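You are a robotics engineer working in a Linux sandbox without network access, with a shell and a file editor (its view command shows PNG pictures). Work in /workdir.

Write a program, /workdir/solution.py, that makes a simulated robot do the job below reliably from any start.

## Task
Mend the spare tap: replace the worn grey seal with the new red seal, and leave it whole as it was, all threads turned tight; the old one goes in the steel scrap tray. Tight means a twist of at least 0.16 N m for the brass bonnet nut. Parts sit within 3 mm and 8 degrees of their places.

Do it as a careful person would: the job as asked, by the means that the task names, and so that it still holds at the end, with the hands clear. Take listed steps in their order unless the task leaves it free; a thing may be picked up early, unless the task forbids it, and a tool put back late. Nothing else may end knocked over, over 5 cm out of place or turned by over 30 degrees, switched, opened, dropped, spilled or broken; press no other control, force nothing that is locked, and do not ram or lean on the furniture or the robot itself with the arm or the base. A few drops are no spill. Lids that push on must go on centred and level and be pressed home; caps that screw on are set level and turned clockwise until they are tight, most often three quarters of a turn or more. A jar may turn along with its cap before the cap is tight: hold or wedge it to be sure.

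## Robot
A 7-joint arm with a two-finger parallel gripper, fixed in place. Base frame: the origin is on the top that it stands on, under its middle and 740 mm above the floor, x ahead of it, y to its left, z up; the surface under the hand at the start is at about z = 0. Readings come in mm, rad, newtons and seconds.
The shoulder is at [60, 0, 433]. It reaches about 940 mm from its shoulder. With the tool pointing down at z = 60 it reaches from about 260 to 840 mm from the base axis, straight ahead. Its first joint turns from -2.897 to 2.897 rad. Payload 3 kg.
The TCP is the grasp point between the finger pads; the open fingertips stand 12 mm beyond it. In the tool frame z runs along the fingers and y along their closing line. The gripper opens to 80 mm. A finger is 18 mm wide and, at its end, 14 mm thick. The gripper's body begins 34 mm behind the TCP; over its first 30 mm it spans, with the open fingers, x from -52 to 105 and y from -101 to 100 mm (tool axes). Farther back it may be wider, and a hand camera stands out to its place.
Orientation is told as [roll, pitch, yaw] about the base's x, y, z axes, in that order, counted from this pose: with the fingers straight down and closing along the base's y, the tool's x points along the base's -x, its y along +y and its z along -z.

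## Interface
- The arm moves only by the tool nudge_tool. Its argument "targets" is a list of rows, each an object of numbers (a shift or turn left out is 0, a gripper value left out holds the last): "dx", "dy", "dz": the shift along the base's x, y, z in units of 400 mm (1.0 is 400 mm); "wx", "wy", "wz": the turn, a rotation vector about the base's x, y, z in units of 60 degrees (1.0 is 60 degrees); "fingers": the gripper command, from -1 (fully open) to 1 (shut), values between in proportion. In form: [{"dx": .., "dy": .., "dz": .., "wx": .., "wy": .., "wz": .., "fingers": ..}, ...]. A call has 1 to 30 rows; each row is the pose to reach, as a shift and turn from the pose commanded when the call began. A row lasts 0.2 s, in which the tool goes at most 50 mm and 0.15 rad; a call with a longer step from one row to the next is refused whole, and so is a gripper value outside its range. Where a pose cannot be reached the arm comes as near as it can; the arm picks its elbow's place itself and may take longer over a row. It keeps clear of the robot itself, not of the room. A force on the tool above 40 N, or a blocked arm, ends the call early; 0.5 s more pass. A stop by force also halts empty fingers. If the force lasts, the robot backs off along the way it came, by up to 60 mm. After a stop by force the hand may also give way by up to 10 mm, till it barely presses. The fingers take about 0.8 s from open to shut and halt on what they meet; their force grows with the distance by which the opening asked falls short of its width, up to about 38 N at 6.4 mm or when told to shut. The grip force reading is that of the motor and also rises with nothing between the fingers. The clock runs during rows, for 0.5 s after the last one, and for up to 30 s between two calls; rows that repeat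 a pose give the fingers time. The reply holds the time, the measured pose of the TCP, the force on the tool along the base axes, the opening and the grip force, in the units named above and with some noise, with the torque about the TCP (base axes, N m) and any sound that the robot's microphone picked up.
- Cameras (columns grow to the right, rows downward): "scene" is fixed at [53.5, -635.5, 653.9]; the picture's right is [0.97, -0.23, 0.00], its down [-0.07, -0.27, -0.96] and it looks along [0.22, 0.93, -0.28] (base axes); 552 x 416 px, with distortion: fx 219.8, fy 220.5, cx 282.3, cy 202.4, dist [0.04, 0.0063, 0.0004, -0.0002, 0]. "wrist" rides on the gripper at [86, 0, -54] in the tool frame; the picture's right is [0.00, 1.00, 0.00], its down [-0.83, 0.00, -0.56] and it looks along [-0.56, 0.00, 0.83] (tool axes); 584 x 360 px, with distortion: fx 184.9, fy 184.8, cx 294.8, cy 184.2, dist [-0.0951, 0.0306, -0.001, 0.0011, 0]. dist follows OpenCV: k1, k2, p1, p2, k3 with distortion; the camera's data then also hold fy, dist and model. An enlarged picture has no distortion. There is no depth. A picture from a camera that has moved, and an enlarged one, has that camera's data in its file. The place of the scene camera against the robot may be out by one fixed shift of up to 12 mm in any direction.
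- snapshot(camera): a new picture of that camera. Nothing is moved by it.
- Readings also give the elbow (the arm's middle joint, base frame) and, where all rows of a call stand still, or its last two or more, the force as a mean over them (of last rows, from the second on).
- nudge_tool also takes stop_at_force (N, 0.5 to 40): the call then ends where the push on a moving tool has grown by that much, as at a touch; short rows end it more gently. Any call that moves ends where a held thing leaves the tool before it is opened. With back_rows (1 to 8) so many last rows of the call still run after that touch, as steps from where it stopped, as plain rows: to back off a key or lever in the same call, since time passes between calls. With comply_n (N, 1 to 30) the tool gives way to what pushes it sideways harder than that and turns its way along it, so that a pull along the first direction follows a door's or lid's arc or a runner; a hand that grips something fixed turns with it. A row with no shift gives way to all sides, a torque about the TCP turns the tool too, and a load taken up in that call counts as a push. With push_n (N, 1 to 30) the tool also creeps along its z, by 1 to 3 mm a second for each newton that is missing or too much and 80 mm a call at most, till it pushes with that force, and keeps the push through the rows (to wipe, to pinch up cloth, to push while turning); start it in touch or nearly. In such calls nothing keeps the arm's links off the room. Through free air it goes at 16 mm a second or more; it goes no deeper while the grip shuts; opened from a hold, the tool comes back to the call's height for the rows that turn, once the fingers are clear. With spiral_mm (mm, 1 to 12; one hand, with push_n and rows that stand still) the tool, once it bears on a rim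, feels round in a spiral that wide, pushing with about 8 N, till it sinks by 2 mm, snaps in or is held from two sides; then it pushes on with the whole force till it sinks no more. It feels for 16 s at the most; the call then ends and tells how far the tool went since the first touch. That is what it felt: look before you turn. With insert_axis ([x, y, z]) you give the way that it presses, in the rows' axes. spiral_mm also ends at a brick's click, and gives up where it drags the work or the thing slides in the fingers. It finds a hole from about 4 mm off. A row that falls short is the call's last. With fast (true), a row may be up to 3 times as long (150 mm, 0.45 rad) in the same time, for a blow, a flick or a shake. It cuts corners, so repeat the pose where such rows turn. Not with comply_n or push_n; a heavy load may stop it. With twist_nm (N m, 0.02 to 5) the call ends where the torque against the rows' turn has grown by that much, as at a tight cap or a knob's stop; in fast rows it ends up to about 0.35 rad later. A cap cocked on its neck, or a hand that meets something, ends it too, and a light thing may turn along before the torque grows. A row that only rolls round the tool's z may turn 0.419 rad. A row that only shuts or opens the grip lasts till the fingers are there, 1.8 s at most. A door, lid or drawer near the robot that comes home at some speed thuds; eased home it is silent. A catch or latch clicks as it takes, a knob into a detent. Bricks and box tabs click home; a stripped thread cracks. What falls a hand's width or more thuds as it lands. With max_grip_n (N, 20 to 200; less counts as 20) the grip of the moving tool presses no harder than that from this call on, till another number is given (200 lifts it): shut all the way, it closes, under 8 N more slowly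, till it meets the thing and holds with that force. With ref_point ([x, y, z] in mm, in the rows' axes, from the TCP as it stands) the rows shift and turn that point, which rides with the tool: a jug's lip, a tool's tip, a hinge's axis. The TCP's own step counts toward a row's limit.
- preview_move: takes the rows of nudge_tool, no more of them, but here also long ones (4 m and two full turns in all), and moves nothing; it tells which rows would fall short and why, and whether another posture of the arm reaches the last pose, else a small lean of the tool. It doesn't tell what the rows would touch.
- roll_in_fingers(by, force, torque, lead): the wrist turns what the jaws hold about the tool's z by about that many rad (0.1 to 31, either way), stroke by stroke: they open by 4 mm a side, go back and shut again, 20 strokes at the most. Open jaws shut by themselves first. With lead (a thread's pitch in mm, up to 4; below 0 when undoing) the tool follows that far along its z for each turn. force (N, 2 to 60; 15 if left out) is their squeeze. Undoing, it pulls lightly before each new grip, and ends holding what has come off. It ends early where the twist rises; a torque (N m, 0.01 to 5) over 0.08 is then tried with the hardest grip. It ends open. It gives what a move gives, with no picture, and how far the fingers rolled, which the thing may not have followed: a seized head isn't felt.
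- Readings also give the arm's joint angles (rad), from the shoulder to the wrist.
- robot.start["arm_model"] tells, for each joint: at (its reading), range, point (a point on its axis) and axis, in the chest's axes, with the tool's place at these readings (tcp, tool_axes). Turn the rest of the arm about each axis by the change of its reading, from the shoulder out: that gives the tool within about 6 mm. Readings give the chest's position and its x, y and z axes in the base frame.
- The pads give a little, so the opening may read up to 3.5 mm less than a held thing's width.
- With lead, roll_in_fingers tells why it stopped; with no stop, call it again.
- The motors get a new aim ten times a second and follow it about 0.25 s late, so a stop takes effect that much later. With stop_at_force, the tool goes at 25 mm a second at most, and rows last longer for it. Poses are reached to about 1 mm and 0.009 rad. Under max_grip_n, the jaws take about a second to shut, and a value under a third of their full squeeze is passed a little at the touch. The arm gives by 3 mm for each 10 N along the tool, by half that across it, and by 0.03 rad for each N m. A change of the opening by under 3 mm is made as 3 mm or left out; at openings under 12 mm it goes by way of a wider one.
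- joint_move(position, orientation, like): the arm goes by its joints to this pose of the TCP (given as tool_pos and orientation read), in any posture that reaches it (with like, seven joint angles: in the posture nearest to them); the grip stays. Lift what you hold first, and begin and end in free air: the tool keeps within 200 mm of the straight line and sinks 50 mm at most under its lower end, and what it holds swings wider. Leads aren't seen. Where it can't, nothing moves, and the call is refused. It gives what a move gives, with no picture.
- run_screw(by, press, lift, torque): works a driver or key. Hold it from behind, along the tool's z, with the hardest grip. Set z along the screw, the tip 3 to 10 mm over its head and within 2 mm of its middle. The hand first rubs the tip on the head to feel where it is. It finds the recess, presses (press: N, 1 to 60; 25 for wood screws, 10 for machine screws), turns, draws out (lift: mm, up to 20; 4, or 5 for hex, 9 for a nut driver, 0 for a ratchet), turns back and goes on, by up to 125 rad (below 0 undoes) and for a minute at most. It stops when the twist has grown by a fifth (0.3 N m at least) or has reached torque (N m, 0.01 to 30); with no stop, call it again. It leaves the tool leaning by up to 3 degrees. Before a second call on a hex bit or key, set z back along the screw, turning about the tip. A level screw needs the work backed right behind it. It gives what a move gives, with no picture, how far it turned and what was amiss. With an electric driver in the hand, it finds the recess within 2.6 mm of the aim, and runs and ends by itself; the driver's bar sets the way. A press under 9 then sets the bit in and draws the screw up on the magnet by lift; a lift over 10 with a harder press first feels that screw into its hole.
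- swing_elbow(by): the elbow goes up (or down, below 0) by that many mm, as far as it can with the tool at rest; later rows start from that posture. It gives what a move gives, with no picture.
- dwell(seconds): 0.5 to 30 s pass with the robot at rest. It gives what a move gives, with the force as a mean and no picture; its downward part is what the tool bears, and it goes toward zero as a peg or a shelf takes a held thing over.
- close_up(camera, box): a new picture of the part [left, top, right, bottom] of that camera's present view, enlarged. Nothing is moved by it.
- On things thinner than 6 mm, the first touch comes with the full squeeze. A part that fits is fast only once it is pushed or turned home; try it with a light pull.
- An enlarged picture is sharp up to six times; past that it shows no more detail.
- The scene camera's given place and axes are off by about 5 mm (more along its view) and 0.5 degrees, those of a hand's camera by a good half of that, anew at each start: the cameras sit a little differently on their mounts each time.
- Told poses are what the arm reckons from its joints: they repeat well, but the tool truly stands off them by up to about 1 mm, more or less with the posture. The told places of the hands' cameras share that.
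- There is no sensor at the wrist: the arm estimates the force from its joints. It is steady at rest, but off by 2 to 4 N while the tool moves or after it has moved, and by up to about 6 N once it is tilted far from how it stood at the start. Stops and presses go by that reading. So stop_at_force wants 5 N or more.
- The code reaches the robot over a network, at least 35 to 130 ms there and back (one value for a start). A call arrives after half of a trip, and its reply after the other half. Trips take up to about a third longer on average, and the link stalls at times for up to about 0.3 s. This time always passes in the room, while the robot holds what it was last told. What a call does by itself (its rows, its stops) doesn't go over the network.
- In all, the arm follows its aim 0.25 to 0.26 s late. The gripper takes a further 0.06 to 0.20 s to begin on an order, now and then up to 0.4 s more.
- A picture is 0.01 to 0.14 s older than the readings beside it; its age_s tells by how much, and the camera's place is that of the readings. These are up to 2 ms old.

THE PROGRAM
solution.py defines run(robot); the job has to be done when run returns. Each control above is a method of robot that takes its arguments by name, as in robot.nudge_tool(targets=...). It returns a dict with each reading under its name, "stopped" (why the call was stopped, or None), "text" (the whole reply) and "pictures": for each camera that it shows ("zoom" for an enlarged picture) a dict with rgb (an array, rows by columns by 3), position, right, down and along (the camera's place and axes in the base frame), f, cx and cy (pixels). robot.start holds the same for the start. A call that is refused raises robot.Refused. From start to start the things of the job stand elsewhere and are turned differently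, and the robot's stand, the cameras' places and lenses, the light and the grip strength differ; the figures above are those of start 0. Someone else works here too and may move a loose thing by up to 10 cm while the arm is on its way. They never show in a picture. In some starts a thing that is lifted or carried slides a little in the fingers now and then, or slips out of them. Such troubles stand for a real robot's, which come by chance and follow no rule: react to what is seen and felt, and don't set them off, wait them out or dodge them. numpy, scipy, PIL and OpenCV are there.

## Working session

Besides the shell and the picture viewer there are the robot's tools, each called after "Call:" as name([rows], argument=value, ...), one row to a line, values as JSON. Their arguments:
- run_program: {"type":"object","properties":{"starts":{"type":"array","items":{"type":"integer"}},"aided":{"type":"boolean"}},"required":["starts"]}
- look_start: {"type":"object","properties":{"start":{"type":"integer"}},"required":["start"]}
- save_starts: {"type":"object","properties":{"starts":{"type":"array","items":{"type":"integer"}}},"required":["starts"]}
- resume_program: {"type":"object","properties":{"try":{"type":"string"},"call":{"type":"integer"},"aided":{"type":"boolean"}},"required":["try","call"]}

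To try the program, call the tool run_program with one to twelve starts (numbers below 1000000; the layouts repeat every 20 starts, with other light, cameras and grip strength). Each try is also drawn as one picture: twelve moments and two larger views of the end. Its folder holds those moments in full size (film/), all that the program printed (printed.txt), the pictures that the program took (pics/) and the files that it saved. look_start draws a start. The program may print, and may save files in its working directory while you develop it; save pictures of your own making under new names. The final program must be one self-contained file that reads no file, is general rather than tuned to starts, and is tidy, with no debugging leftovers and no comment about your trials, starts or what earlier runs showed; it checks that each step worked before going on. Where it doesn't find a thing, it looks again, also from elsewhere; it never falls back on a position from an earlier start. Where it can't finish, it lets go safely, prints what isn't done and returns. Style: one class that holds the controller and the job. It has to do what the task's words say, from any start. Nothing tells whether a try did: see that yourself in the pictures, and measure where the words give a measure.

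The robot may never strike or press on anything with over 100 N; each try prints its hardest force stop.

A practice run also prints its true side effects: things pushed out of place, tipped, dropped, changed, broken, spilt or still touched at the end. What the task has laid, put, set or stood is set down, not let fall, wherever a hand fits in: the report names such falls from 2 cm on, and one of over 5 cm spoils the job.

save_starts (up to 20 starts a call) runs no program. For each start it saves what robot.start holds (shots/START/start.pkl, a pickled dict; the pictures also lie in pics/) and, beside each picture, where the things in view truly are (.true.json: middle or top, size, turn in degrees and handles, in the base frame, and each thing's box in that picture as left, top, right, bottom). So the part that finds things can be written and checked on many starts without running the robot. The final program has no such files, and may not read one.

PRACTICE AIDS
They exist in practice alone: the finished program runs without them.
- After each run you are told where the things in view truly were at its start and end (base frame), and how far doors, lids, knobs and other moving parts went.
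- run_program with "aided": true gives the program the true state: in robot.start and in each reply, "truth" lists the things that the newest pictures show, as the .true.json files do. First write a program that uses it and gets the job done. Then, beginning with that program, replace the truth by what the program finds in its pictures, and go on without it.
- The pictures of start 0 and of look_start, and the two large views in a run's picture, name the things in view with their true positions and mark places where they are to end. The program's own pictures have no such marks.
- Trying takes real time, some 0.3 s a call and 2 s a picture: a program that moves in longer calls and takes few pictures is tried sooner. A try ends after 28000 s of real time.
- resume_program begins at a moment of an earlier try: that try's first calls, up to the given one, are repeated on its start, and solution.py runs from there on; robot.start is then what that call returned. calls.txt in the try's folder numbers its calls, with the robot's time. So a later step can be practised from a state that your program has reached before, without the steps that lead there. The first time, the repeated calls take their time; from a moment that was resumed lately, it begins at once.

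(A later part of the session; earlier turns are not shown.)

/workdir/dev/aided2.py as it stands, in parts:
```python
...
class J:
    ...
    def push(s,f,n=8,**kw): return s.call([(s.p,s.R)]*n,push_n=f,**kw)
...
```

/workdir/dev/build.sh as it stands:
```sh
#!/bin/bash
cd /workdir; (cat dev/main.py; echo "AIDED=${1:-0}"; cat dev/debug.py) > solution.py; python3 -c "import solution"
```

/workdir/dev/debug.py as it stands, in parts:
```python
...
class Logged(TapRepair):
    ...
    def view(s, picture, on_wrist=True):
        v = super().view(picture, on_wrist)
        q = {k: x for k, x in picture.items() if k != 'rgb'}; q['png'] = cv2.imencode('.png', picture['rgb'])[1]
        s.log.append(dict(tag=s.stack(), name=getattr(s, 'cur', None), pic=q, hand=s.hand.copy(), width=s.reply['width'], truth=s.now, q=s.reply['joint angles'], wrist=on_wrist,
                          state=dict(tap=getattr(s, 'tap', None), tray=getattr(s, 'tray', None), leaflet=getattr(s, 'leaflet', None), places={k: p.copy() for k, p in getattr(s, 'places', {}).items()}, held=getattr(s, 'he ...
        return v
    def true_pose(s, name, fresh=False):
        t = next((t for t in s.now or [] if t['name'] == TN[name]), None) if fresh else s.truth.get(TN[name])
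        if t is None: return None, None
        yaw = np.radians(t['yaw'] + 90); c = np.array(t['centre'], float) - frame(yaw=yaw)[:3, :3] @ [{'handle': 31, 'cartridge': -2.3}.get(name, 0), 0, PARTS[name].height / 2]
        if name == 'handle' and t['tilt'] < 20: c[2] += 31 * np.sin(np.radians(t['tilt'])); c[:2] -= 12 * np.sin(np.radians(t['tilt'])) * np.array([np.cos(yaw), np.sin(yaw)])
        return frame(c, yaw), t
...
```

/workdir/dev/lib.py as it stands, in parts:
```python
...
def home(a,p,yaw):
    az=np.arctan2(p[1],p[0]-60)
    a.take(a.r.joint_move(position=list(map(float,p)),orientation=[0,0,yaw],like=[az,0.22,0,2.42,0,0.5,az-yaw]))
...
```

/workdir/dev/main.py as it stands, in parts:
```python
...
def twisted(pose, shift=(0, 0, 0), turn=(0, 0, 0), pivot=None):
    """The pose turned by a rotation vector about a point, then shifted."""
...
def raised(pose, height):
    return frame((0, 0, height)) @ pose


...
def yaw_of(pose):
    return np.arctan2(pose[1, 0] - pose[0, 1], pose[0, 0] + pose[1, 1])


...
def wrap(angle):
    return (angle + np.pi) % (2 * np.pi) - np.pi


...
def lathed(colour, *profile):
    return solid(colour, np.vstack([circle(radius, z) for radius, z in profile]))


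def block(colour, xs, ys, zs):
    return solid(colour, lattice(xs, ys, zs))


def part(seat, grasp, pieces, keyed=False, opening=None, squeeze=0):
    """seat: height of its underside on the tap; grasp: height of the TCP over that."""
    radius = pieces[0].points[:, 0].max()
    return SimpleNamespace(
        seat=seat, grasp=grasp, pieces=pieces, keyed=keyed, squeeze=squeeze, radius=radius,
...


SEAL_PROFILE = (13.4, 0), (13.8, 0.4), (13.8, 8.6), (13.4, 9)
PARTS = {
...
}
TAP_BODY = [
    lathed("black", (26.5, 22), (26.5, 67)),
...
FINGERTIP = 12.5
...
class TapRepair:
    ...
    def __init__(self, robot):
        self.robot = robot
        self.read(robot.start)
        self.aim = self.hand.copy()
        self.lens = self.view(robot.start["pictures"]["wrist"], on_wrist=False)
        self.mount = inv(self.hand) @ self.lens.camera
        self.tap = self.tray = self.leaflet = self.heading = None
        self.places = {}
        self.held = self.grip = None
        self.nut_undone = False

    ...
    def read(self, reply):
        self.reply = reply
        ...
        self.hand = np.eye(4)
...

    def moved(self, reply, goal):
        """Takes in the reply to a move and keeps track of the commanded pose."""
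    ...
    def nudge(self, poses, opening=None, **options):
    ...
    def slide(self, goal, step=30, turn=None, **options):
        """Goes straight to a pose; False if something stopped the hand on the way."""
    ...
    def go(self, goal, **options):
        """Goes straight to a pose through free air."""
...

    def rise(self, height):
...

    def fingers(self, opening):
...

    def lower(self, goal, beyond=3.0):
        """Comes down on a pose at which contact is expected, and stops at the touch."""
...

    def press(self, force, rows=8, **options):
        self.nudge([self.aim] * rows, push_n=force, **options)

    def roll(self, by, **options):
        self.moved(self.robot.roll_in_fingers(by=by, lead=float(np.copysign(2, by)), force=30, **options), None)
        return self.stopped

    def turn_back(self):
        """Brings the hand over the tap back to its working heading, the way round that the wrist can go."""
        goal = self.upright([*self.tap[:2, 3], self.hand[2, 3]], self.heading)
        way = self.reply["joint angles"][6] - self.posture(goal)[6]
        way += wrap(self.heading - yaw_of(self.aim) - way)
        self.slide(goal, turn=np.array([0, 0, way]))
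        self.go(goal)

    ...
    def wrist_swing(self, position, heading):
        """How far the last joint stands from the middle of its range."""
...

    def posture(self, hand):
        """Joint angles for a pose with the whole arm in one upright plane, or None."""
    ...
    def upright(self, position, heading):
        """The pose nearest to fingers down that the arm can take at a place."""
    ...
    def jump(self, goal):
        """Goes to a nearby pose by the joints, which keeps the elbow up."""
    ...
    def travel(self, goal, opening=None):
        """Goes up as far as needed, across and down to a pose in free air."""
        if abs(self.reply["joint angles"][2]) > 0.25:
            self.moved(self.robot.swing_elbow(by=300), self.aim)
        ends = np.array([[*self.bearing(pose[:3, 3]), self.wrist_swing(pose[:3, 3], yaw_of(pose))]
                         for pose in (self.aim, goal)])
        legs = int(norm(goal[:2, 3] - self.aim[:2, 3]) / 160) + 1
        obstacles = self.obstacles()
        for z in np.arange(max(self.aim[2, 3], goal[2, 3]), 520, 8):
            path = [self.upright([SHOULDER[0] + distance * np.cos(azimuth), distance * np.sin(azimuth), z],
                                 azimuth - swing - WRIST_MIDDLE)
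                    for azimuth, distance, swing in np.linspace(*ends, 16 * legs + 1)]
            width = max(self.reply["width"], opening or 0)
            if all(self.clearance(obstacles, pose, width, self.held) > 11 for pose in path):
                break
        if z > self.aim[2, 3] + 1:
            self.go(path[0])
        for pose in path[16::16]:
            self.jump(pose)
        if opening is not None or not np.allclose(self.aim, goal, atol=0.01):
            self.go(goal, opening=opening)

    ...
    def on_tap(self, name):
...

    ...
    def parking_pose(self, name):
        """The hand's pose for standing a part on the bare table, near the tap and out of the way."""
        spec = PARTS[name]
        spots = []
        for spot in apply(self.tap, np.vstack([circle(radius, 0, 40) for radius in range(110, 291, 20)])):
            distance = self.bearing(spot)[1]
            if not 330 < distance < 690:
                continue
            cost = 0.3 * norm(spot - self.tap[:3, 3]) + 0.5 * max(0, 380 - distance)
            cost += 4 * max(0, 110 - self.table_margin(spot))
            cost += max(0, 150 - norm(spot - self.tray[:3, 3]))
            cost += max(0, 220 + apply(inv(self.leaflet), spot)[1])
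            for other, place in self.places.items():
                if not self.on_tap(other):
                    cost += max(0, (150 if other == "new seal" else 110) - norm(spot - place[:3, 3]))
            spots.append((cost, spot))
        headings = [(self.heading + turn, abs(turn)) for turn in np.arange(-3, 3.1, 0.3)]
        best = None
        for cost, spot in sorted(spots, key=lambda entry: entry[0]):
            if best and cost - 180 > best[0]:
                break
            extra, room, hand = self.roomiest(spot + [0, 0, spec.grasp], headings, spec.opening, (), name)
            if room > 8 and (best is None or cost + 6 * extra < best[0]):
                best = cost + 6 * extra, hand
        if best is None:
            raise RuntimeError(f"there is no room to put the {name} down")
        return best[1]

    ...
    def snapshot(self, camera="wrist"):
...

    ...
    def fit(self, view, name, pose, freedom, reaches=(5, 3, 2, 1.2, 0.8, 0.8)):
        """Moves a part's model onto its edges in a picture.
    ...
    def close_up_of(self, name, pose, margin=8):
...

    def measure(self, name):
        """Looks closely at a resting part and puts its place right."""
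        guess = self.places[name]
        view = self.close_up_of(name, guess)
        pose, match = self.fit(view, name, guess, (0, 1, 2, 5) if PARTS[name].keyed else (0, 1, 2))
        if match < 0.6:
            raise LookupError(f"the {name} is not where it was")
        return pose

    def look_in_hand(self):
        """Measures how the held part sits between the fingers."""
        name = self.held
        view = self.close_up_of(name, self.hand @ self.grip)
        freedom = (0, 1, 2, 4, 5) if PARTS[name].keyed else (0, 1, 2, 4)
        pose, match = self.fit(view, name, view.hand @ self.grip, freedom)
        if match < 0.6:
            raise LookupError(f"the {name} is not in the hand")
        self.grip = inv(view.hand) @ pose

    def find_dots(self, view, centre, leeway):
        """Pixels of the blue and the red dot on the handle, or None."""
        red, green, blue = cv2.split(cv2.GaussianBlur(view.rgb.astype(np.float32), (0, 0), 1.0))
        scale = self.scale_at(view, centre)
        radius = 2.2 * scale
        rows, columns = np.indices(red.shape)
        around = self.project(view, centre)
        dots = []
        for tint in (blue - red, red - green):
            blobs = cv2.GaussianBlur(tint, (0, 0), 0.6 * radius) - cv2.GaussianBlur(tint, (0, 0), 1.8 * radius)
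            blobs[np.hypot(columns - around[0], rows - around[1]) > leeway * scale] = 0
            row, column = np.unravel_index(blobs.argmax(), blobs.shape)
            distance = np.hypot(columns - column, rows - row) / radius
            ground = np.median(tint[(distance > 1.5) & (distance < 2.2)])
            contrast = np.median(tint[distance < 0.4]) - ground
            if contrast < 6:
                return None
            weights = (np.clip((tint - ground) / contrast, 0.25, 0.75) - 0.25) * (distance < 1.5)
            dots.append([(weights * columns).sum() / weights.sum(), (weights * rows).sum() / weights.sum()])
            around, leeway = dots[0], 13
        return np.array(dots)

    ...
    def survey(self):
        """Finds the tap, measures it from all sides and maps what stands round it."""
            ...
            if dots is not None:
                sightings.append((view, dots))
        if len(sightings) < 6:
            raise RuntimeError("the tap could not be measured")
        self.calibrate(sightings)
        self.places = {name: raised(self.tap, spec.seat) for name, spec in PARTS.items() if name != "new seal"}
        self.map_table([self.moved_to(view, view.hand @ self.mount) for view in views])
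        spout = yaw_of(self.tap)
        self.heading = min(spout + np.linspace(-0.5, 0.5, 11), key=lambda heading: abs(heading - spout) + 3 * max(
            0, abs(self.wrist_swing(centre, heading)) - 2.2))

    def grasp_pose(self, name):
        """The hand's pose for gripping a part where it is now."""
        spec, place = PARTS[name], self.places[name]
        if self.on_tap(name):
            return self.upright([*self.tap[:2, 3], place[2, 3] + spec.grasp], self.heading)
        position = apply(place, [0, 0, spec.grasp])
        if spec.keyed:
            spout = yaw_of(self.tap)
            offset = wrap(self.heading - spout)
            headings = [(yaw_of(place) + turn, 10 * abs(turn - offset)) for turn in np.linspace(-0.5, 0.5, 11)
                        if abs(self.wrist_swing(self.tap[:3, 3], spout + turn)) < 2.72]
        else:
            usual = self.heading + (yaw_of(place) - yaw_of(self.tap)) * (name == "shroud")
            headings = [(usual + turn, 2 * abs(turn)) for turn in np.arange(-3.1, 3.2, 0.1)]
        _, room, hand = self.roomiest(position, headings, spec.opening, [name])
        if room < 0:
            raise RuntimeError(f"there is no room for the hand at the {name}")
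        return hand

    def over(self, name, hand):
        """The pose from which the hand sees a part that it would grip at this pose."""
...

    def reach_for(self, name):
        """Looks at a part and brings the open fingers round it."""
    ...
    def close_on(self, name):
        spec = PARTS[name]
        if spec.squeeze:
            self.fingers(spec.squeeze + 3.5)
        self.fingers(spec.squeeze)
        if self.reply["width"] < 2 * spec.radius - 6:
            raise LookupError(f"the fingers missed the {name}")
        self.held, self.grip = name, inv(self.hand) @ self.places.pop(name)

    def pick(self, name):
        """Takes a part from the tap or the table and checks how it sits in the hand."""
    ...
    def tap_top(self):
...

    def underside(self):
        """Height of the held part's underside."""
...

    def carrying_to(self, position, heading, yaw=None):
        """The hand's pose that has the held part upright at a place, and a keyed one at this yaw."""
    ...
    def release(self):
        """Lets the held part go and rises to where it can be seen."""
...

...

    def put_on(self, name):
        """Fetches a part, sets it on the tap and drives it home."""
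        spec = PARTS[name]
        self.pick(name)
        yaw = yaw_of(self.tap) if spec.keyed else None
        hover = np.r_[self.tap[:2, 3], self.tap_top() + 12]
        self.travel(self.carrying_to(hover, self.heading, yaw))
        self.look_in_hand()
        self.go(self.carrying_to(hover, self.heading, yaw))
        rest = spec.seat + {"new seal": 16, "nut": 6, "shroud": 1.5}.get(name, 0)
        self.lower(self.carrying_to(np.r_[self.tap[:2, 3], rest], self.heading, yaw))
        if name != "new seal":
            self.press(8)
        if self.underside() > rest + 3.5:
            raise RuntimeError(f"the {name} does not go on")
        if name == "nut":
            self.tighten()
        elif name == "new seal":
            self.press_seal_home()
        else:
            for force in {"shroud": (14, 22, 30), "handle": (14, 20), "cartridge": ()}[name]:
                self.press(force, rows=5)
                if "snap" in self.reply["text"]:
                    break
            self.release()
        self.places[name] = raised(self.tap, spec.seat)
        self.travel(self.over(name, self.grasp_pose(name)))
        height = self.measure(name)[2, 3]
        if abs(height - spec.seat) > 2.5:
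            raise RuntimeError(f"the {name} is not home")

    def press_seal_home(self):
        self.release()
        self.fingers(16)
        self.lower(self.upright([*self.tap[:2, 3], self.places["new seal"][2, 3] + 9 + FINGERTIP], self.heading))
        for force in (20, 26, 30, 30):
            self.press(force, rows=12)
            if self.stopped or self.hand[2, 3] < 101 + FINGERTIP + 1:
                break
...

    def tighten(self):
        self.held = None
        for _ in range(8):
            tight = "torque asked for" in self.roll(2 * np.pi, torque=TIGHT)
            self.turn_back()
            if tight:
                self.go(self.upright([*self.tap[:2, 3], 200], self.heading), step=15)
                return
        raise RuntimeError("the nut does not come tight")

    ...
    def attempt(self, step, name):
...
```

```bash
cd /workdir && for r in 103 105; do sed -n '/put_on cartridge/,$p' runs/019_start$r/trace.txt | grep -E "put_on/(lower|press|tighten/roll)|=====|fit .*" | grep -v "^   fit.*rel \[[^]]*-[0-9][0-9][0-9]" | sed 's/stops so far: 1, the hardest at 40 N//; s/stopped in row \([0-9]*\): the force on the tool changed.*/touch\1/; s/q \[[^]]*\]//; s/put_on\///; s/at \[[^]]*\] //; s/\[[-0-9.]*, [-0-9.]*, \([-0-9.]*\)\] F/z\1 F/' | cut -c1-150 | awk '/fit/{f=$0;next} /lower/&&f{print f;f=""} {print}'; done
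```

```text
===== put_on cartridge
   fit cartridge match 0.94 rel [-0.2, -0.2, -36.4] rot [-1.3, 0.5] | err [0.8, -0.4, -1.8] yaw -1.4 truetilt 0
481 lower/slide z137.2 F [-0.1, -0.9, 2.3] w 26.7 39.0  
483 lower/slide z135.2 F [0.6, -0.3, 2.1] w 26.7 39.6   touch9
485 press z135.2 F [0.0, 1.8, 7.5] w 26.7 39.3  
===== put_on nut
   fit nut match 0.98 rel [0.1, 0.2, -57.2] rot [28.8, 1.0] | err [-0.4, -0.5, 0.5] yaw -1.1 truetilt 0
512 lower/slide z173.2 F [0.1, -0.5, 0.6] w 44.4 38.9  
515 lower/slide z143.8 F [1.1, -0.2, 0.6] w 44.4 39.0  
517 lower/slide z142.7 F [-0.2, 1.0, 0.8] w 44.4 39.0   touch4
519 press z142.7 F [-0.7, 3.0, 5.7] w 44.4 39.6  
549 tighten/roll z140.8 F [0.2, 0.0, 1.5] w 67.3 0.0   fingers rolled: 6.283 strokes: 4
582 tighten/roll z139.8 F [0.6, -1.0, 0.9] w 67.3 0.0   fingers rolled: 6.283 strokes: 4
614 tighten/roll z138.2 F [0.3, -0.8, 1.4] w 67.3 0.0   fingers rolled: 6.283 strokes: 4
630 tighten/roll z138.5 F [1.0, -0.4, 0.9] w 67.3 0.1   fingers rolled: 0.262 strokes: 2 stopped: the twist at the wrist rose to the torque asked for
===== put_on shroud
   fit shroud match 1.00 rel [0.0, -0.0, -70.0] rot [0.0, -0.6] | err [0.6, 0.3, -1.0] yaw -0.0 truetilt 0
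659 lower/slide z187.8 F [1.1, -0.4, 1.6] w 53.1 38.9  
663 lower/slide z140.8 F [1.0, -1.3, 1.4] w 53.1 38.7  
666 lower/slide z136.5 F [1.1, 0.1, 2.2] w 53.1 38.2   touch10
668 press z136.3 F [0.8, 1.4, 7.8] w 53.1 39.0  
670 press z136.3 F [-0.1, 3.2, 13.0] w 53.1 39.2  
671 press z135.5 F [-2.2, 5.4, 20.1] w 53.1 39.4  heard: snap 
===== put_on handle
   fit handle match 0.96 rel [-0.9, -0.1, -13.5] rot [0.6, 1.2] | err [-0.4, -0.7, 0.0] yaw 0.5 truetilt 0
695 lower/slide z169.5 F [0.4, 0.1, 0.4] w 35.1 38.7  
698 lower/slide z166.6 F [0.8, -0.7, 2.0] w 35.1 38.7   touch10
700 press z166.6 F [0.5, 0.4, 6.8] w 35.1 39.0  
701 press z166.6 F [0.5, 2.5, 14.8] w 35.1 38.8  
703 press z166.5 F [0.0, 3.5, 19.1] w 35.1 39.3  
===== put_on cartridge
   fit cartridge match 0.87 rel [1.0, -0.1, -37.7] rot [-0.6, 2.4] | err [-0.5, -0.3, -1.3] yaw -1.3 truetilt 0
398 lower/slide z139.2 F [-1.0, -1.3, 0.8] w 26.5 34.5 
400 lower/slide z137.4 F [-0.5, -0.2, 1.4] w 26.5 34.9  touch6
402 press z137.4 F [-2.1, 1.0, 6.8] w 26.5 35.2 
===== put_on nut
   fit nut match 0.93 rel [0.7, -0.1, -57.2] rot [-0.1, 1.4] | err [-1.1, -0.2, 0.3] yaw 0.0 truetilt 0
431 lower/slide z172.9 F [-1.2, 0.9, -0.8] w 44.6 34.4 
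434 lower/slide z144.2 F [0.3, -0.9, -0.4] w 44.6 35.0 
435 lower/slide z142.8 F [-2.8, 0.4, 0.5] w 44.6 35.4  touch4
437 press z142.8 F [-5.7, 0.8, 5.0] w 44.6 34.7 
466 tighten/roll z140.5 F [-0.2, 0.7, 1.7] w 67.6 0.1  fingers rolled: 6.283 strokes: 4
498 tighten/roll z139.0 F [-1.1, 0.4, -0.5] w 67.6 0.2  fingers rolled: 6.283 strokes: 4
530 tighten/roll z136.6 F [-0.9, -0.3, 0.1] w 67.7 0.2  fingers rolled: 6.283 strokes: 4
545 tighten/roll z136.6 F [-1.0, 0.4, 0.4] w 67.9 0.0  fingers rolled: 0.017 strokes: 2 stopped: the twist at the wrist rose to the torque asked for
===== put_on shroud
   fit shroud match 1.00 rel [0.3, -0.0, -70.0] rot [-0.1, -0.4] | err [-0.5, 0.2, -1.0] yaw 0.0 truetilt 0
572 lower/slide z184.8 F [-0.9, -1.3, -0.9] w 53.2 34.9 
576 lower/slide z138.3 F [-0.8, -0.3, 0.0] w 53.2 34.9 
578 lower/slide z136.8 F [-1.1, 0.8, 0.9] w 53.2 35.2  touch6
580 press z136.7 F [-1.9, 1.5, 6.5] w 53.2 35.2 
581 press z136.5 F [-2.3, 2.0, 13.3] w 53.2 35.1 
583 press z135.5 F [-7.3, 6.4, 22.0] w 53.2 34.9  heard: snap
===== put_on handle
   fit handle match 0.98 rel [-0.8, -0.0, -13.6] rot [0.1, 2.0] | err [-0.7, -0.0, 0.5] yaw 0.6 truetilt 0
606 lower/slide z170.0 F [0.1, -0.9, 0.5] w 35.4 34.8 
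609 lower/slide z166.8 F [-0.6, -0.2, 1.2] w 35.4 35.0  touch10
611 press z166.9 F [-2.4, 1.7, 8.7] w 35.4 35.1 
613 press z166.8 F [-2.0, 0.9, 11.0] w 35.4 34.5 
614 press z166.6 F [-3.7, 2.3, 17.6] w 35.4 34.7 
```

```bash
cd /workdir && grep -h "heard" runs/*/printed.txt runs/*/trace.txt | grep -o "heard[^']*" | sed 's/ stop.*//' | sort | uniq -c; grep -n -i "handle" runs/00[4-9]*/printed.txt runs/01[0-3]*/printed.txt | grep -v "centre\|middle" | cut -c1-160 | head -12; head -30 runs/004_start0/printed.txt | cut -c1-170
```

```text
     19 heard: pop
      5 heard: snap
      2 heard: thud
runs/005_start0/printed.txt:16:    black tap handle [479.0, -149.0, 12.0] [36.0, 98.0, 24.0] -69.0 0 [0.0, 24.0]
runs/007_start20/printed.txt:2:    black tap handle [579.0, 76.0, 193.0] [36.0, 98.0, 24.0] -70.0 4 [178.0, 209.0]
runs/007_start20/printed.txt:5:    black tap handle [468.0, -158.0, 12.0] [36.0, 98.0, 24.0] -69.0 0 [0.0, 24.0]
runs/013_start20/printed.txt:20:    black tap handle [578.0, 77.0, 183.0] [36.0, 98.0, 24.0] -69.0 0 [171.0, 195.0]
runs/013_start20/printed.txt:28:    black tap handle [580.0, 77.0, 165.0] [36.0, 98.0, 24.0] -68.0 0 [153.0, 177.0]
[3]  t 4.0 p [550.2, 65.9, 328.9] o [-0.007, 0.004, 0.346] F [1.3, -0.5, -0.4] T [0.07, 0.0, -0.06] w 79.9 g 0.1 j7 -0.194 stop None ["joints allow a turn about the tool'
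[5]  t 6.0 p [550.5, 65.3, 215.2] o [0.002, 0.0, 0.354] F [0.5, -0.4, 0.3] T [-0.04, -0.11, -0.05] w 79.9 g 0.0 j7 -0.403 stop None ["joints allow a turn about the tool's
[9]  t 8.1 p [549.7, 64.4, 163.2] o [-0.003, -0.005, 0.347] F [0.9, -0.7, -1.0] T [0.01, 0.1, 0.1] w 79.9 g 0.1 j7 -0.49 stop None ["joints allow a turn about the tool's 
[11] grip t 9.5 p [549.8, 64.5, 163.3] o [-0.003, -0.005, 0.347] F [0.9, -0.8, -0.8] T [-0.03, 0.07, 0.09] w 35.6 g 38.6 j7 -0.49 stop None ['mean force: [0.87, -0.77, -0
[13] pull t 10.7 p [549.4, 64.4, 163.6] o [-0.003, -0.005, 0.347] F [0.3, -1.0, -5.7] T [0.0, 0.11, -0.03] w 35.6 g 38.5 j7 -0.489 stop None ['mean force: [0.93, -1.21, -
[14] pull t 11.9 p [549.5, 64.4, 166.0] o [-0.003, -0.005, 0.347] F [0.7, -1.0, -11.0] T [0.1, -0.04, 0.09] w 35.6 g 38.2 j7 -0.485 stop None ['mean force: [0.07, -0.72, 
[15] pull t 13.0 p [549.4, 64.2, 168.6] o [-0.003, -0.005, 0.347] F [0.8, -1.1, -10.7] T [0.09, -0.09, -0.05] w 35.6 g 38.4 j7 -0.48 stop None ['mean force: [0.84, -0.86,
[16] pull t 14.2 p [549.7, 63.9, 173.4] o [-0.004, -0.007, 0.347] F [1.6, -0.8, -5.5] T [0.0, 0.0, -0.08] w 35.6 g 38.3 j7 -0.471 stop None ['mean force: [1.1, -0.87, -6.
[17] pull t 15.3 p [549.7, 64.3, 177.7] o [-0.003, -0.005, 0.347] F [0.5, -0.6, -1.4] T [0.0, 0.01, -0.15] w 35.6 g 38.1 j7 -0.463 stop None ['mean force: [0.37, -0.6, -1
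[18] pull t 16.5 p [549.8, 64.5, 180.5] o [-0.003, -0.005, 0.347] F [0.9, -0.3, -2.1] T [0.06, 0.02, -0.04] w 35.6 g 37.9 j7 -0.457 stop None ['mean force: [0.84, -0.26, 
[19] pull t 17.6 p [549.9, 64.2, 183.5] o [-0.003, -0.005, 0.347] F [0.2, 0.4, -2.1] T [0.02, -0.08, 0.02] w 35.6 g 37.8 j7 -0.452 stop None ['mean force: [0.15, 0.32, -1
[20] pull t 18.8 p [549.9, 64.3, 187.2] o [-0.003, -0.005, 0.347] F [-0.6, 0.1, -1.8] T [-0.11, 0.01, -0.03] w 35.6 g 38.4 j7 -0.445 stop None ['mean force: [-0.75, 0.25,
[21] pull t 20.0 p [549.6, 64.2, 189.9] o [-0.003, -0.005, 0.347] F [-0.8, 0.1, -1.2] T [-0.12, -0.07, -0.02] w 35.6 g 38.2 j7 -0.44 stop None ['mean force: [-0.81, 0.03,
[22] pull t 21.1 p [549.5, 64.1, 192.7] o [-0.003, -0.005, 0.347] F [-0.8, -0.2, -2.1] T [-0.1, -0.09, -0.19] w 35.6 g 38.0 j7 -0.435 stop None ['mean force: [-0.79, -0.2
[23] pull t 22.3 p [549.7, 64.1, 196.1] o [-0.003, -0.005, 0.347] F [-0.6, -0.7, -2.7] T [0.16, -0.07, -0.21] w 35.6 g 38.2 j7 -0.428 stop None ['mean force: [-0.63, -0.6
[24] pull t 23.4 p [549.8, 64.2, 198.7] o [-0.003, -0.005, 0.347] F [-0.3, -0.2, -2.1] T [-0.03, 0.04, -0.04] w 35.6 g 37.8 j7 -0.422 stop None ['mean force: [-0.39, -0.1
[25]  t 24.2 p [549.8, 64.2, 228.8] o [-0.003, -0.005, 0.347] F [1.3, -1.0, -2.3] T [0.19, 0.12, -0.15] w 35.6 g 38.2 j7 -0.361 stop None ["joints allow a turn about the 
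{'new red seal': {'name': 'new red seal', 'centre': [391.0, 67.0, 5.0], 'size': [28.0, 27.0, 9.0], 'yaw': 91.0, 'tilt': 0, 'foot_top_z': [0.0, 9.0]}, 'black tap handle': 
[33]  t 29.6 p [450.5, -160.4, 34.7] o [0.001, 0.0, 0.351] F [0.5, 0.8, -0.3] T [-0.13, 0.03, -0.04] w 35.6 g 38.0 j7 -1.454 stop None ["joints allow a turn about the too
[34] down time: 31.4
tool_pos: [450.9, -160.0, 12.2]
orientation: [0.0, 0.0, 0.351]
wrist_force: [-0.2, 0.3, 0.2]
torque: [-0.04, -0.03, 0.0]
width: 35.6
grip_force: 38.1
joint angles: [-0.22, 0.768, -0.005, 2.372, 0.904, 0.003, -1.478]
elbow: [332.1, -61.0, 603.0]
joints allow a turn about the tool's z of: [3.84, -3.84]
chest position: [-0.0, -0.1, 432.9]
```

```bash
cd /workdir && python3 - <<'E'
s=open('dev/main.py').read()
def sub(a,b):
    global s
    assert a in s,a
    s=s.replace(a,b)
def between(a,b,new):
    global s
    i=s.index(a); k=s.index(b,i); s=s[:i]+new+s[k:]
between('SEAL_PROFILE =','TAP_BODY =','''SEAL_PROFILE = (13.5, 0), (13.9, 0.4), (13.9, 8.4), (13.5, 8.8)
PARTS = {
    "handle": part(153, 14, [
        lathed("black", (17.8, 0), (17.8, 21.5), (17.1, 23.1), (15.6, 23.7)),
        block("black", (10, 80.2), (-6.1, 6.1), (16.5, 21.7))], keyed=True),
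    "shroud": part(67, 70, [lathed("black", (26.3, 0), (26.3, 75.4), (24.7, 79.2), (19, 82.1))]),
    "nut": part(79, 56, [
        lathed("brass", (21.8, 0), (21.8, 62), (21.1, 62.8)),
        lathed("brass", (22.5, 30), (22.5, 57))]),
    "cartridge": part(101, 34, [
        lathed("blue", (13.8, 0), (13.8, 34.9), (12.7, 35.9)),
        lathed("blue", (8.3, 35), (8.3, 39.8)),
        block("brass", (-4.3, 4.3), (-4.3, 4.3), (39.8, 65.2)),
        block("white", (-17.4, -13), (-2.2, 2.2), (1, 22.7))], keyed=True),
    "old seal": part(92, 13, [lathed("grey", *SEAL_PROFILE)], opening=36),
    "new seal": part(92, 13, [lathed("red", *SEAL_PROFILE)], opening=37, squeeze=25.5),
}
''')
between('    def press(self','    def roll(','''    def push(self, home, least):
        """Presses down in small steps, giving way sideways, till the hand stands at this height with this force."""
        for _ in range(45):
            height, force = self.hand[2, 3], np.array(self.reply["wrist_force"])
            step = np.r_[0.1 * (force[:2] - np.clip(force[:2], -1, 1)), -1.2 if height < home + 3 else -2.0]
            self.nudge([twisted(self.aim, step * k / 4) for k in range(1, 5)])
            stalled, force = height - self.hand[2, 3] < 0.45, self.reply["wrist_force"][2]
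            if self.stopped or force > 34 or "snap" in self.reply["text"] or (
                    stalled and force > least and self.hand[2, 3] < home + 2):
                break
        return self.hand[2, 3] < home + 2

    def ease_off(self):
        """Takes the load off the hand."""
        for _ in range(8):
            load = self.reply["wrist_force"][2]
            if load < 4 and not self.stopped:
                return
            self.nudge([raised(self.aim, max(0.3 * load, 1) * k / 6) for k in range(1, 7)])

''')
sub('''        goal = self.upright([*self.tap[:2, 3], self.hand[2, 3]], self.heading)
        way = self.reply["joint angles"][6] - self.posture(goal)[6]
        way += wrap(self.heading - yaw_of(self.aim) - way)''','''        goal = self.upright([*self.tap[:2, 3], self.hand[2, 3]], self.heading)
        way = self.reply["joint angles"][6] - self.posture(goal)[6]
        way += wrap(self.heading - yaw_of(self.aim) - way)''')
sub('''        if abs(self.reply["joint angles"][2]) > 0.25:
            self.moved(self.robot.swing_elbow(by=300), self.aim)
''','''        swivel = abs(self.reply["joint angles"][2])
        if swivel > 0.3:
            self.go(self.upright(self.aim[:3, 3] + [0, 0, min(40 * swivel**2, 55)], yaw_of(self.aim)))
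            self.jump(self.aim)
''')
sub('''        self.heading = min(spout + np.linspace(-0.5, 0.5, 11), key=lambda heading: abs(heading - spout) + 3 * max(
            0, abs(self.wrist_swing(centre, heading)) - 2.2))
''','''        self.heading = min(spout, spout + np.pi, key=lambda heading: abs(self.wrist_swing(centre, heading)))
        self.keyed_heading = min(spout + np.linspace(-0.5, 0.5, 11), key=lambda heading: abs(heading - spout) + 3 * max(
            0, abs(self.wrist_swing(centre, heading)) - 2.4))

    def heading_for(self, name):
        """The hand's heading at the tap; the camera is to see the keyed parts from the back."""
        return self.keyed_heading if PARTS[name].keyed else self.heading
''')
sub('self.tap = self.tray = self.leaflet = self.heading = None','self.tap = self.tray = self.leaflet = self.heading = self.keyed_heading = None')
sub('place[2, 3] + spec.grasp], self.heading)','place[2, 3] + spec.grasp], self.heading_for(name))')
sub('offset = wrap(self.heading - spout)','offset = wrap(self.keyed_heading - spout)')
sub('''        headings = [(self.heading + turn, abs(turn)) for turn in np.arange(-3, 3.1, 0.3)]
        best''','''        headings = [(self.heading_for(name) + turn, abs(turn)) for turn in np.arange(-3, 3.1, 0.3)]
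        best''')
sub('''        if spec.squeeze:
            self.fingers(spec.squeeze + 3.5)
''','')
between('    def measure(self','    def find_dots','''    def measure(self, name):
        """Looks closely at a resting part and puts its place right."""
        guess = self.places[name]
        view = self.close_up_of(name, guess)
        freedom = ((2,) if self.on_tap(name) else (0, 1)) + (5,) * PARTS[name].keyed
        pose, match = self.fit(view, name, guess, freedom)
        if match < 0.6:
            raise LookupError(f"the {name} is not where it was")
        return pose

    def look_in_hand(self):
        """Measures how the held part sits between the fingers."""
        name, guess = self.held, self.hand @ self.grip
        view = self.close_up_of(name, guess)
        freedom = (0, 1) + (5,) * PARTS[name].keyed
        pose, match = self.fit(view, name, guess, freedom)
        if match < 0.8 or norm(pose[:3, 3] - guess[:3, 3]) > 1.5:
            pose, match = self.fit(view, name, guess, freedom + (2, 4))
        if match < 0.6:
            raise LookupError(f"the {name} is not in the hand")
        self.grip = inv(view.hand) @ pose

''')
between('    def put_on(self','    def tighten','''    def put_on(self, name):
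        """Fetches a part, sets it on the tap and drives it home."""
        spec = PARTS[name]
        self.pick(name)
        heading, yaw = self.heading_for(name), yaw_of(self.tap) if spec.keyed else None
        hover = np.r_[self.tap[:2, 3], self.tap_top() + 12]
        self.travel(self.carrying_to(hover, heading, yaw))
        self.look_in_hand()
        self.go(self.carrying_to(hover, heading, yaw))
        rest = spec.seat + {"new seal": 16, "nut": 6}.get(name, 0)
        goal = self.carrying_to(np.r_[self.tap[:2, 3], rest], heading, yaw)
        self.lower(goal, beyond=2 if name == "new seal" else 3)
        if self.underside() > rest + 3.5:
            raise RuntimeError(f"the {name} does not go on")
        if name == "new seal":
            self.press_seal_home()
        else:
            self.push(goal[2, 3], {"cartridge": 12, "nut": 4, "shroud": 30, "handle": 18}[name])
            self.ease_off()
            if name == "nut":
                self.tighten()
            else:
                self.release()
        self.places[name] = raised(self.tap, spec.seat)
        self.travel(self.over(name, self.grasp_pose(name)))
        height = self.measure(name)[2, 3]
        if abs(height - spec.seat) > 2.5:
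            raise RuntimeError(f"the {name} is not home")

    def press_seal_home(self):
        self.release()
        self.fingers(17)
        self.lower(self.upright([*self.tap[:2, 3], self.places["new seal"][2, 3] + 9 + FINGERTIP], self.heading))
        self.push(100.5 + FINGERTIP, 6)
        self.ease_off()
        self.go(self.upright([*self.tap[:2, 3], 140], self.heading), step=6)

''')
open('dev/main.py','w').write(s)
d=open('dev/debug.py').read()
d=d.replace("heading=getattr(s, 'heading', None)","heading=getattr(s, 'heading', None), keyed_heading=getattr(s, 'keyed_heading', None)")
open('dev/debug.py','w').write(d)
E
cat > dev/x1.py <<'E'

class X(Aided):
    def pull(s, what):
        o = []
        for k in range(7): s.nudge([raised(s.aim, 0.5 * j) for j in range(1, 5)]); o.append(f"{s.hand[2,3]:.1f}/{s.reply['wrist_force'][2]:.0f}")
        print('EVENT pull', what, *o)
    def run(s):
        s.survey(); s.reach_for('handle'); s.close_on('handle'); s.pull('first'); s.rise(14); s.put_on('handle')
        s.reach_for('handle'); s.close_on('handle'); s.pull('again'); s.rise(14)
        for n in ('handle', 'shroud', 'nut', 'cartridge'): s.attempt(s.take_off, n)
        s.attempt(s.scrap, 'old seal'); s.attempt(s.pick, 'new seal'); c = s.tap[:2, 3]
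        s.travel(s.carrying_to(np.r_[c, 123], s.heading)); out = []
        for k in range(10):
            s.lower(s.carrying_to(np.r_[c, 108], s.heading), 2); s.release(); s.fingers(17)
            s.lower(s.upright([*c, 129], s.heading), 4); ok = s.push(113, 6); F = s.reply['wrist_force']; o = f"{s.hand[2,3]:.1f}/{F[2]:.0f}/{norm(F[:2]):.0f}" + '!' * bool(s.stopped)
            s.ease_off(); s.go(s.upright([*c, 150], s.heading), step=6); s.fingers(37); s.snapshot(); T, t = s.true_pose('new seal', True)
            print('EVENT', o, t['centre'][2], t['tilt'])
            s.go(s.upright([*c, T[2, 3] + 14], s.heading), step=4); s.fingers(21); s.slide(s.upright([*c, 124.5], s.heading), step=1.5); s.fingers(37); s.go(s.upright([*c, 150], s.heading))
            s.snapshot(); T, t = s.true_pose('new seal', True); s.places['new seal'] = T
            s.go(s.upright([*c, T[2, 3] + 13], s.heading), step=4); s.close_on('new seal'); s.slide(s.upright([*c, 136], s.heading), step=2)
Aided = X
E
dev/build.sh 1; cat dev/x1.py >> solution.py; ./p dev/fiterr.py 019 020 | grep -v seal
```

```text
cal              n  9 med [0.14, -0.12, 0.0, 0.02, 0.0, 0.0] sd [0.28, 0.47, 0.0, 0.22, 0.0, 0.0] minmatch 0.0
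cartridge hand   n 10 med [-0.26, -0.01, -0.38, -0.08, 0.37, 0.99] sd [0.65, 0.34, 0.43, 0.66, 2.6, 0.03] minmatch 0.91
cartridge handT  n 10 med [-0.34, -0.05, -0.55, 0.25, 0.64, 0.98] sd [0.79, 0.32, 0.59, 0.43, 1.13, 0.01] minmatch 0.97
cartridge rest   n 10 med [-0.33, -0.26, 0.11, -0.24, 0.0, 0.99] sd [0.59, 0.26, 0.34, 0.79, 0.0, 0.01] minmatch 0.97
cartridge restT  n 10 med [-1.35, -0.14, 0.85, -0.27, 0.0, 0.95] sd [0.44, 0.33, 0.39, 0.67, 0.0, 0.01] minmatch 0.94
handle    hand   n 12 med [0.14, -0.04, -0.46, -0.09, -0.57, 1.0] sd [0.45, 0.53, 0.37, 0.33, 0.36, 0.0] minmatch 0.99
handle    handT  n 11 med [0.23, -0.11, -0.45, -0.11, -1.44, 1.0] sd [0.52, 0.31, 0.5, 0.47, 0.84, 0.17] minmatch 0.52
handle    rest   n 11 med [-0.21, -0.06, -0.41, -0.04, 0.0, 1.0] sd [0.68, 0.27, 0.43, 0.41, 0.0, 0.0] minmatch 1.0
handle    restT  n  2 med [-0.22, -0.34, -0.15, 0.25, -0.0, 1.0] sd [0.45, 0.12, 0.15, 0.2, 0.0, 0.0] minmatch 0.99
nut       hand   n 10 med [-0.13, -0.2, 0.18, -0.0, -1.32, 0.9] sd [0.46, 0.61, 0.57, 0.01, 1.07, 0.05] minmatch 0.84
nut       handT  n 12 med [-0.38, -0.24, 0.16, -0.0, -0.71, 0.87] sd [0.62, 0.39, 0.52, 0.0, 0.69, 0.06] minmatch 0.73
nut       rest   n 12 med [-0.49, -0.11, 0.48, 0.0, 0.0, 0.97] sd [0.64, 0.36, 0.4, 0.0, 0.0, 0.0] minmatch 0.97
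nut       restT  n 12 med [-1.34, -0.3, 1.76, 0.0, 0.0, 0.84] sd [2.23, 0.42, 2.29, 0.0, 0.0, 0.05] minmatch 0.7
shroud    hand   n 12 med [-0.07, 0.14, -0.49, 0.0, -0.09, 0.99] sd [0.46, 0.33, 0.56, 0.0, 0.22, 0.04] minmatch 0.9
shroud    handT  n 12 med [-0.2, -0.11, -0.33, -0.0, -0.03, 0.9] sd [0.57, 0.27, 0.65, 0.0, 0.33, 0.14] minmatch 0.66
shroud    rest   n 12 med [-0.07, -0.21, -0.06, 0.0, 0.0, 0.98] sd [0.64, 0.25, 0.39, 0.0, 0.0, 0.03] minmatch 0.91
shroud    restT  n 12 med [-0.67, -0.37, -0.29, 0.0, 0.0, 1.0] sd [0.42, 0.39, 0.47, 0.0, 0.0, 0.0] minmatch 0.99
```

Call:
run_program(starts=[102,105,106], aided=true)

```text
start 102: the program ran to its end; ended at 813 s after 513 calls; force stops 6, the hardest at 58 N; side effects: tr seal is still touched; picture: runs/021_start102/film.png
truly, at the start (base frame, mm): new red seal middle [96.0, -299.0, 5.0], turned 30.0 degrees; black tap handle middle [322.0, -285.0, 163.0], turned -115.0 degrees; black shroud middle [294.0, -272.0, 109.0], turned -115.0 degrees; scrap top [178.0, -176.0, 4.0], turned -91.0 degrees; leaflet middle [377.0, 0.0, 133.0], turned -48.0 degrees
truly, at the end (base frame, mm): new red seal middle [293.0, -272.0, 127.0], turned -7.0 degrees; blue tap cartridge middle [108.0, -469.0, 33.0], turned -115.0 degrees; black tap handle middle [240.0, -392.0, 12.0], turned -80.0 degrees; brass bonnet nut middle [226.0, -514.0, 31.0], turned -97.0 degrees; black shroud middle [326.0, -439.0, 41.0], turned -63.0 degrees; worn grey seal middle [185.0, -191.0, 9.0], turned -104.0 degrees; scrap top [178.0, -176.0, 4.0], turned -91.0 degrees; steel scrap tray middle [178.0, -176.0, 11.0], turned -91.0 degrees; leaflet middle [377.0, 0.0, 133.0], turned -48.0 degrees
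EVENT pull first 167.4/-5 167.4/-8 169.7/-9 171.8/-10 175.5/-6 176.7/-6 181.5/-1
EVENT pull again 166.8/-1 168.0/-6 170.5/-9 171.4/-9 175.3/-5 177.2/-6 181.2/-2
EVENT 113.4/14/2 97.0 0
EVENT 112.9/14/2 96.0 0
EVENT 128.9/37/7 112.0 0
EVENT 113.1/16/4 96.0 0
EVENT 113.3/14/2 97.0 0
EVENT 113.1/14/2 96.0 0
EVENT 113.2/13/1 97.0 0
EVENT 113.3/8/2 97.0 0
EVENT 113.3/14/1 97.0 0
EVENT 113.3/14/3 97.0 0
cpu 4

start 105: the program ran to its end; ended at 873 s after 532 calls; force stops 4, the hardest at 49 N; side effects: tr seal is still touched; picture: runs/021_start105/film.png
truly, at the start (base frame, mm): new red seal middle [242.0, -183.0, 5.0], turned 176.0 degrees; black tap handle middle [428.0, -321.0, 163.0], turned -115.0 degrees; black shroud middle [400.0, -307.0, 109.0], turned -115.0 degrees; scrap top [309.0, -376.0, 4.0], turned -88.0 degrees; leaflet middle [407.0, 25.0, 133.0], turned -40.0 degrees
truly, at the end (base frame, mm): new red seal middle [399.0, -307.0, 127.0], turned 155.0 degrees; blue tap cartridge middle [540.0, -488.0, 33.0], turned -115.0 degrees; black tap handle middle [437.0, -501.0, 12.0], turned -98.0 degrees; brass bonnet nut middle [165.0, -393.0, 31.0], turned -114.0 degrees; black shroud middle [294.0, -534.0, 41.0], turned -115.0 degrees; worn grey seal middle [309.0, -376.0, 9.0], turned -52.0 degrees; scrap top [309.0, -376.0, 4.0], turned -88.0 degrees; steel scrap tray middle [309.0, -376.0, 11.0], turned -88.0 degrees; leaflet middle [407.0, 25.0, 133.0], turned -40.0 degrees
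EVENT pull first 167.1/-3 167.2/-10 168.8/-13 170.2/-14 172.3/-13 177.4/-7 178.0/-9
EVENT pull again 167.0/-4 167.1/-11 167.8/-13 170.6/-13 172.6/-13 176.6/-8 178.1/-8
EVENT 112.9/15/3 96.0 0
EVENT 112.9/18/3 97.0 0
EVENT 114.1/10/2 97.0 0
EVENT 113.0/18/4 97.0 0
EVENT 128.8/35/7 110.0 0
EVENT 113.2/15/2 96.0 0
EVENT 113.1/16/3 97.0 0
EVENT 112.8/15/2 97.0 0
EVENT 113.0/14/2 96.0 0
EVENT 112.9/15/2 96.0 0
cpu 4

start 106: the program ran to its end; ended at 537 s after 302 calls; force stops 1, the hardest at 40 N; side effects: none; picture: runs/021_start106/film.png
truly, at the start (base frame, mm): black tap handle middle [276.0, 421.0, 163.0], turned -160.0 degrees; black shroud middle [265.0, 450.0, 109.0], turned -160.0 degrees; leaflet middle [533.0, 454.0, 133.0], turned -76.0 degrees
truly, at the end (base frame, mm): new red seal middle [265.0, 450.0, 111.0], turned 74.0 degrees; blue tap cartridge middle [19.0, 404.0, 33.0], turned -177.0 degrees; black tap handle middle [108.0, 415.0, 12.0], turned 165.0 degrees; brass bonnet nut middle [107.0, 556.0, 31.0], turned -160.0 degrees; black shroud middle [177.0, 355.0, 41.0], turned 131.0 degrees; worn grey seal middle [250.0, 609.0, 9.0], turned 163.0 degrees; steel scrap tray middle [249.0, 609.0, 11.0], turned 163.0 degrees; leaflet middle [533.0, 454.0, 133.0], turned -76.0 degrees
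EVENT pull first 167.3/-6 167.5/-10 170.0/-16 172.2/-15 173.9/-16 177.4/-9 181.1/-1
EVENT pull again 167.4/-5 167.4/-9 167.4/-14 168.9/-16 171.8/-16 173.4/-17 178.3/-10
EVENT 113.4/19/3 96.0 0
EVENT 113.7/23/3 97.0 0
EVENT 113.4/20/3 97.0 0
CRASH tep=2)
                                                                                    ~~~~~~~^^^^^^^^^^^^^^^^^^^^^^^^^^^^^^^^^^^^^^^^^
  File "solution.py", line 181, in slide
    self.nudge(poses[first:first + 25], **options)
    ~~~~~~~~~~^^^^^^^^^^^^^^^^^^^^^^^^^^^^^^^^^^^^
  File "solution.py", line 172, in nudge
    self.moved(self.robot.nudge_tool(targets=rows, **options), poses[-1])
    ~~~~~~~~~~^^^^^^^^^^^^^^^^^^^^^^^^^^^^^^^^^^^^^^^^^^^^^^^^^^^^^^^^^^^
  File "solution.py", line 930, in moved
    super().moved(reply, goal)
    ~~~~~~~~~~~~~^^^^^^^^^^^^^
  File "solution.py", line 163, in moved
    raise LookupError(f"the {self.held} slipped")
LookupError: the new seal slipped


cpu 3
```

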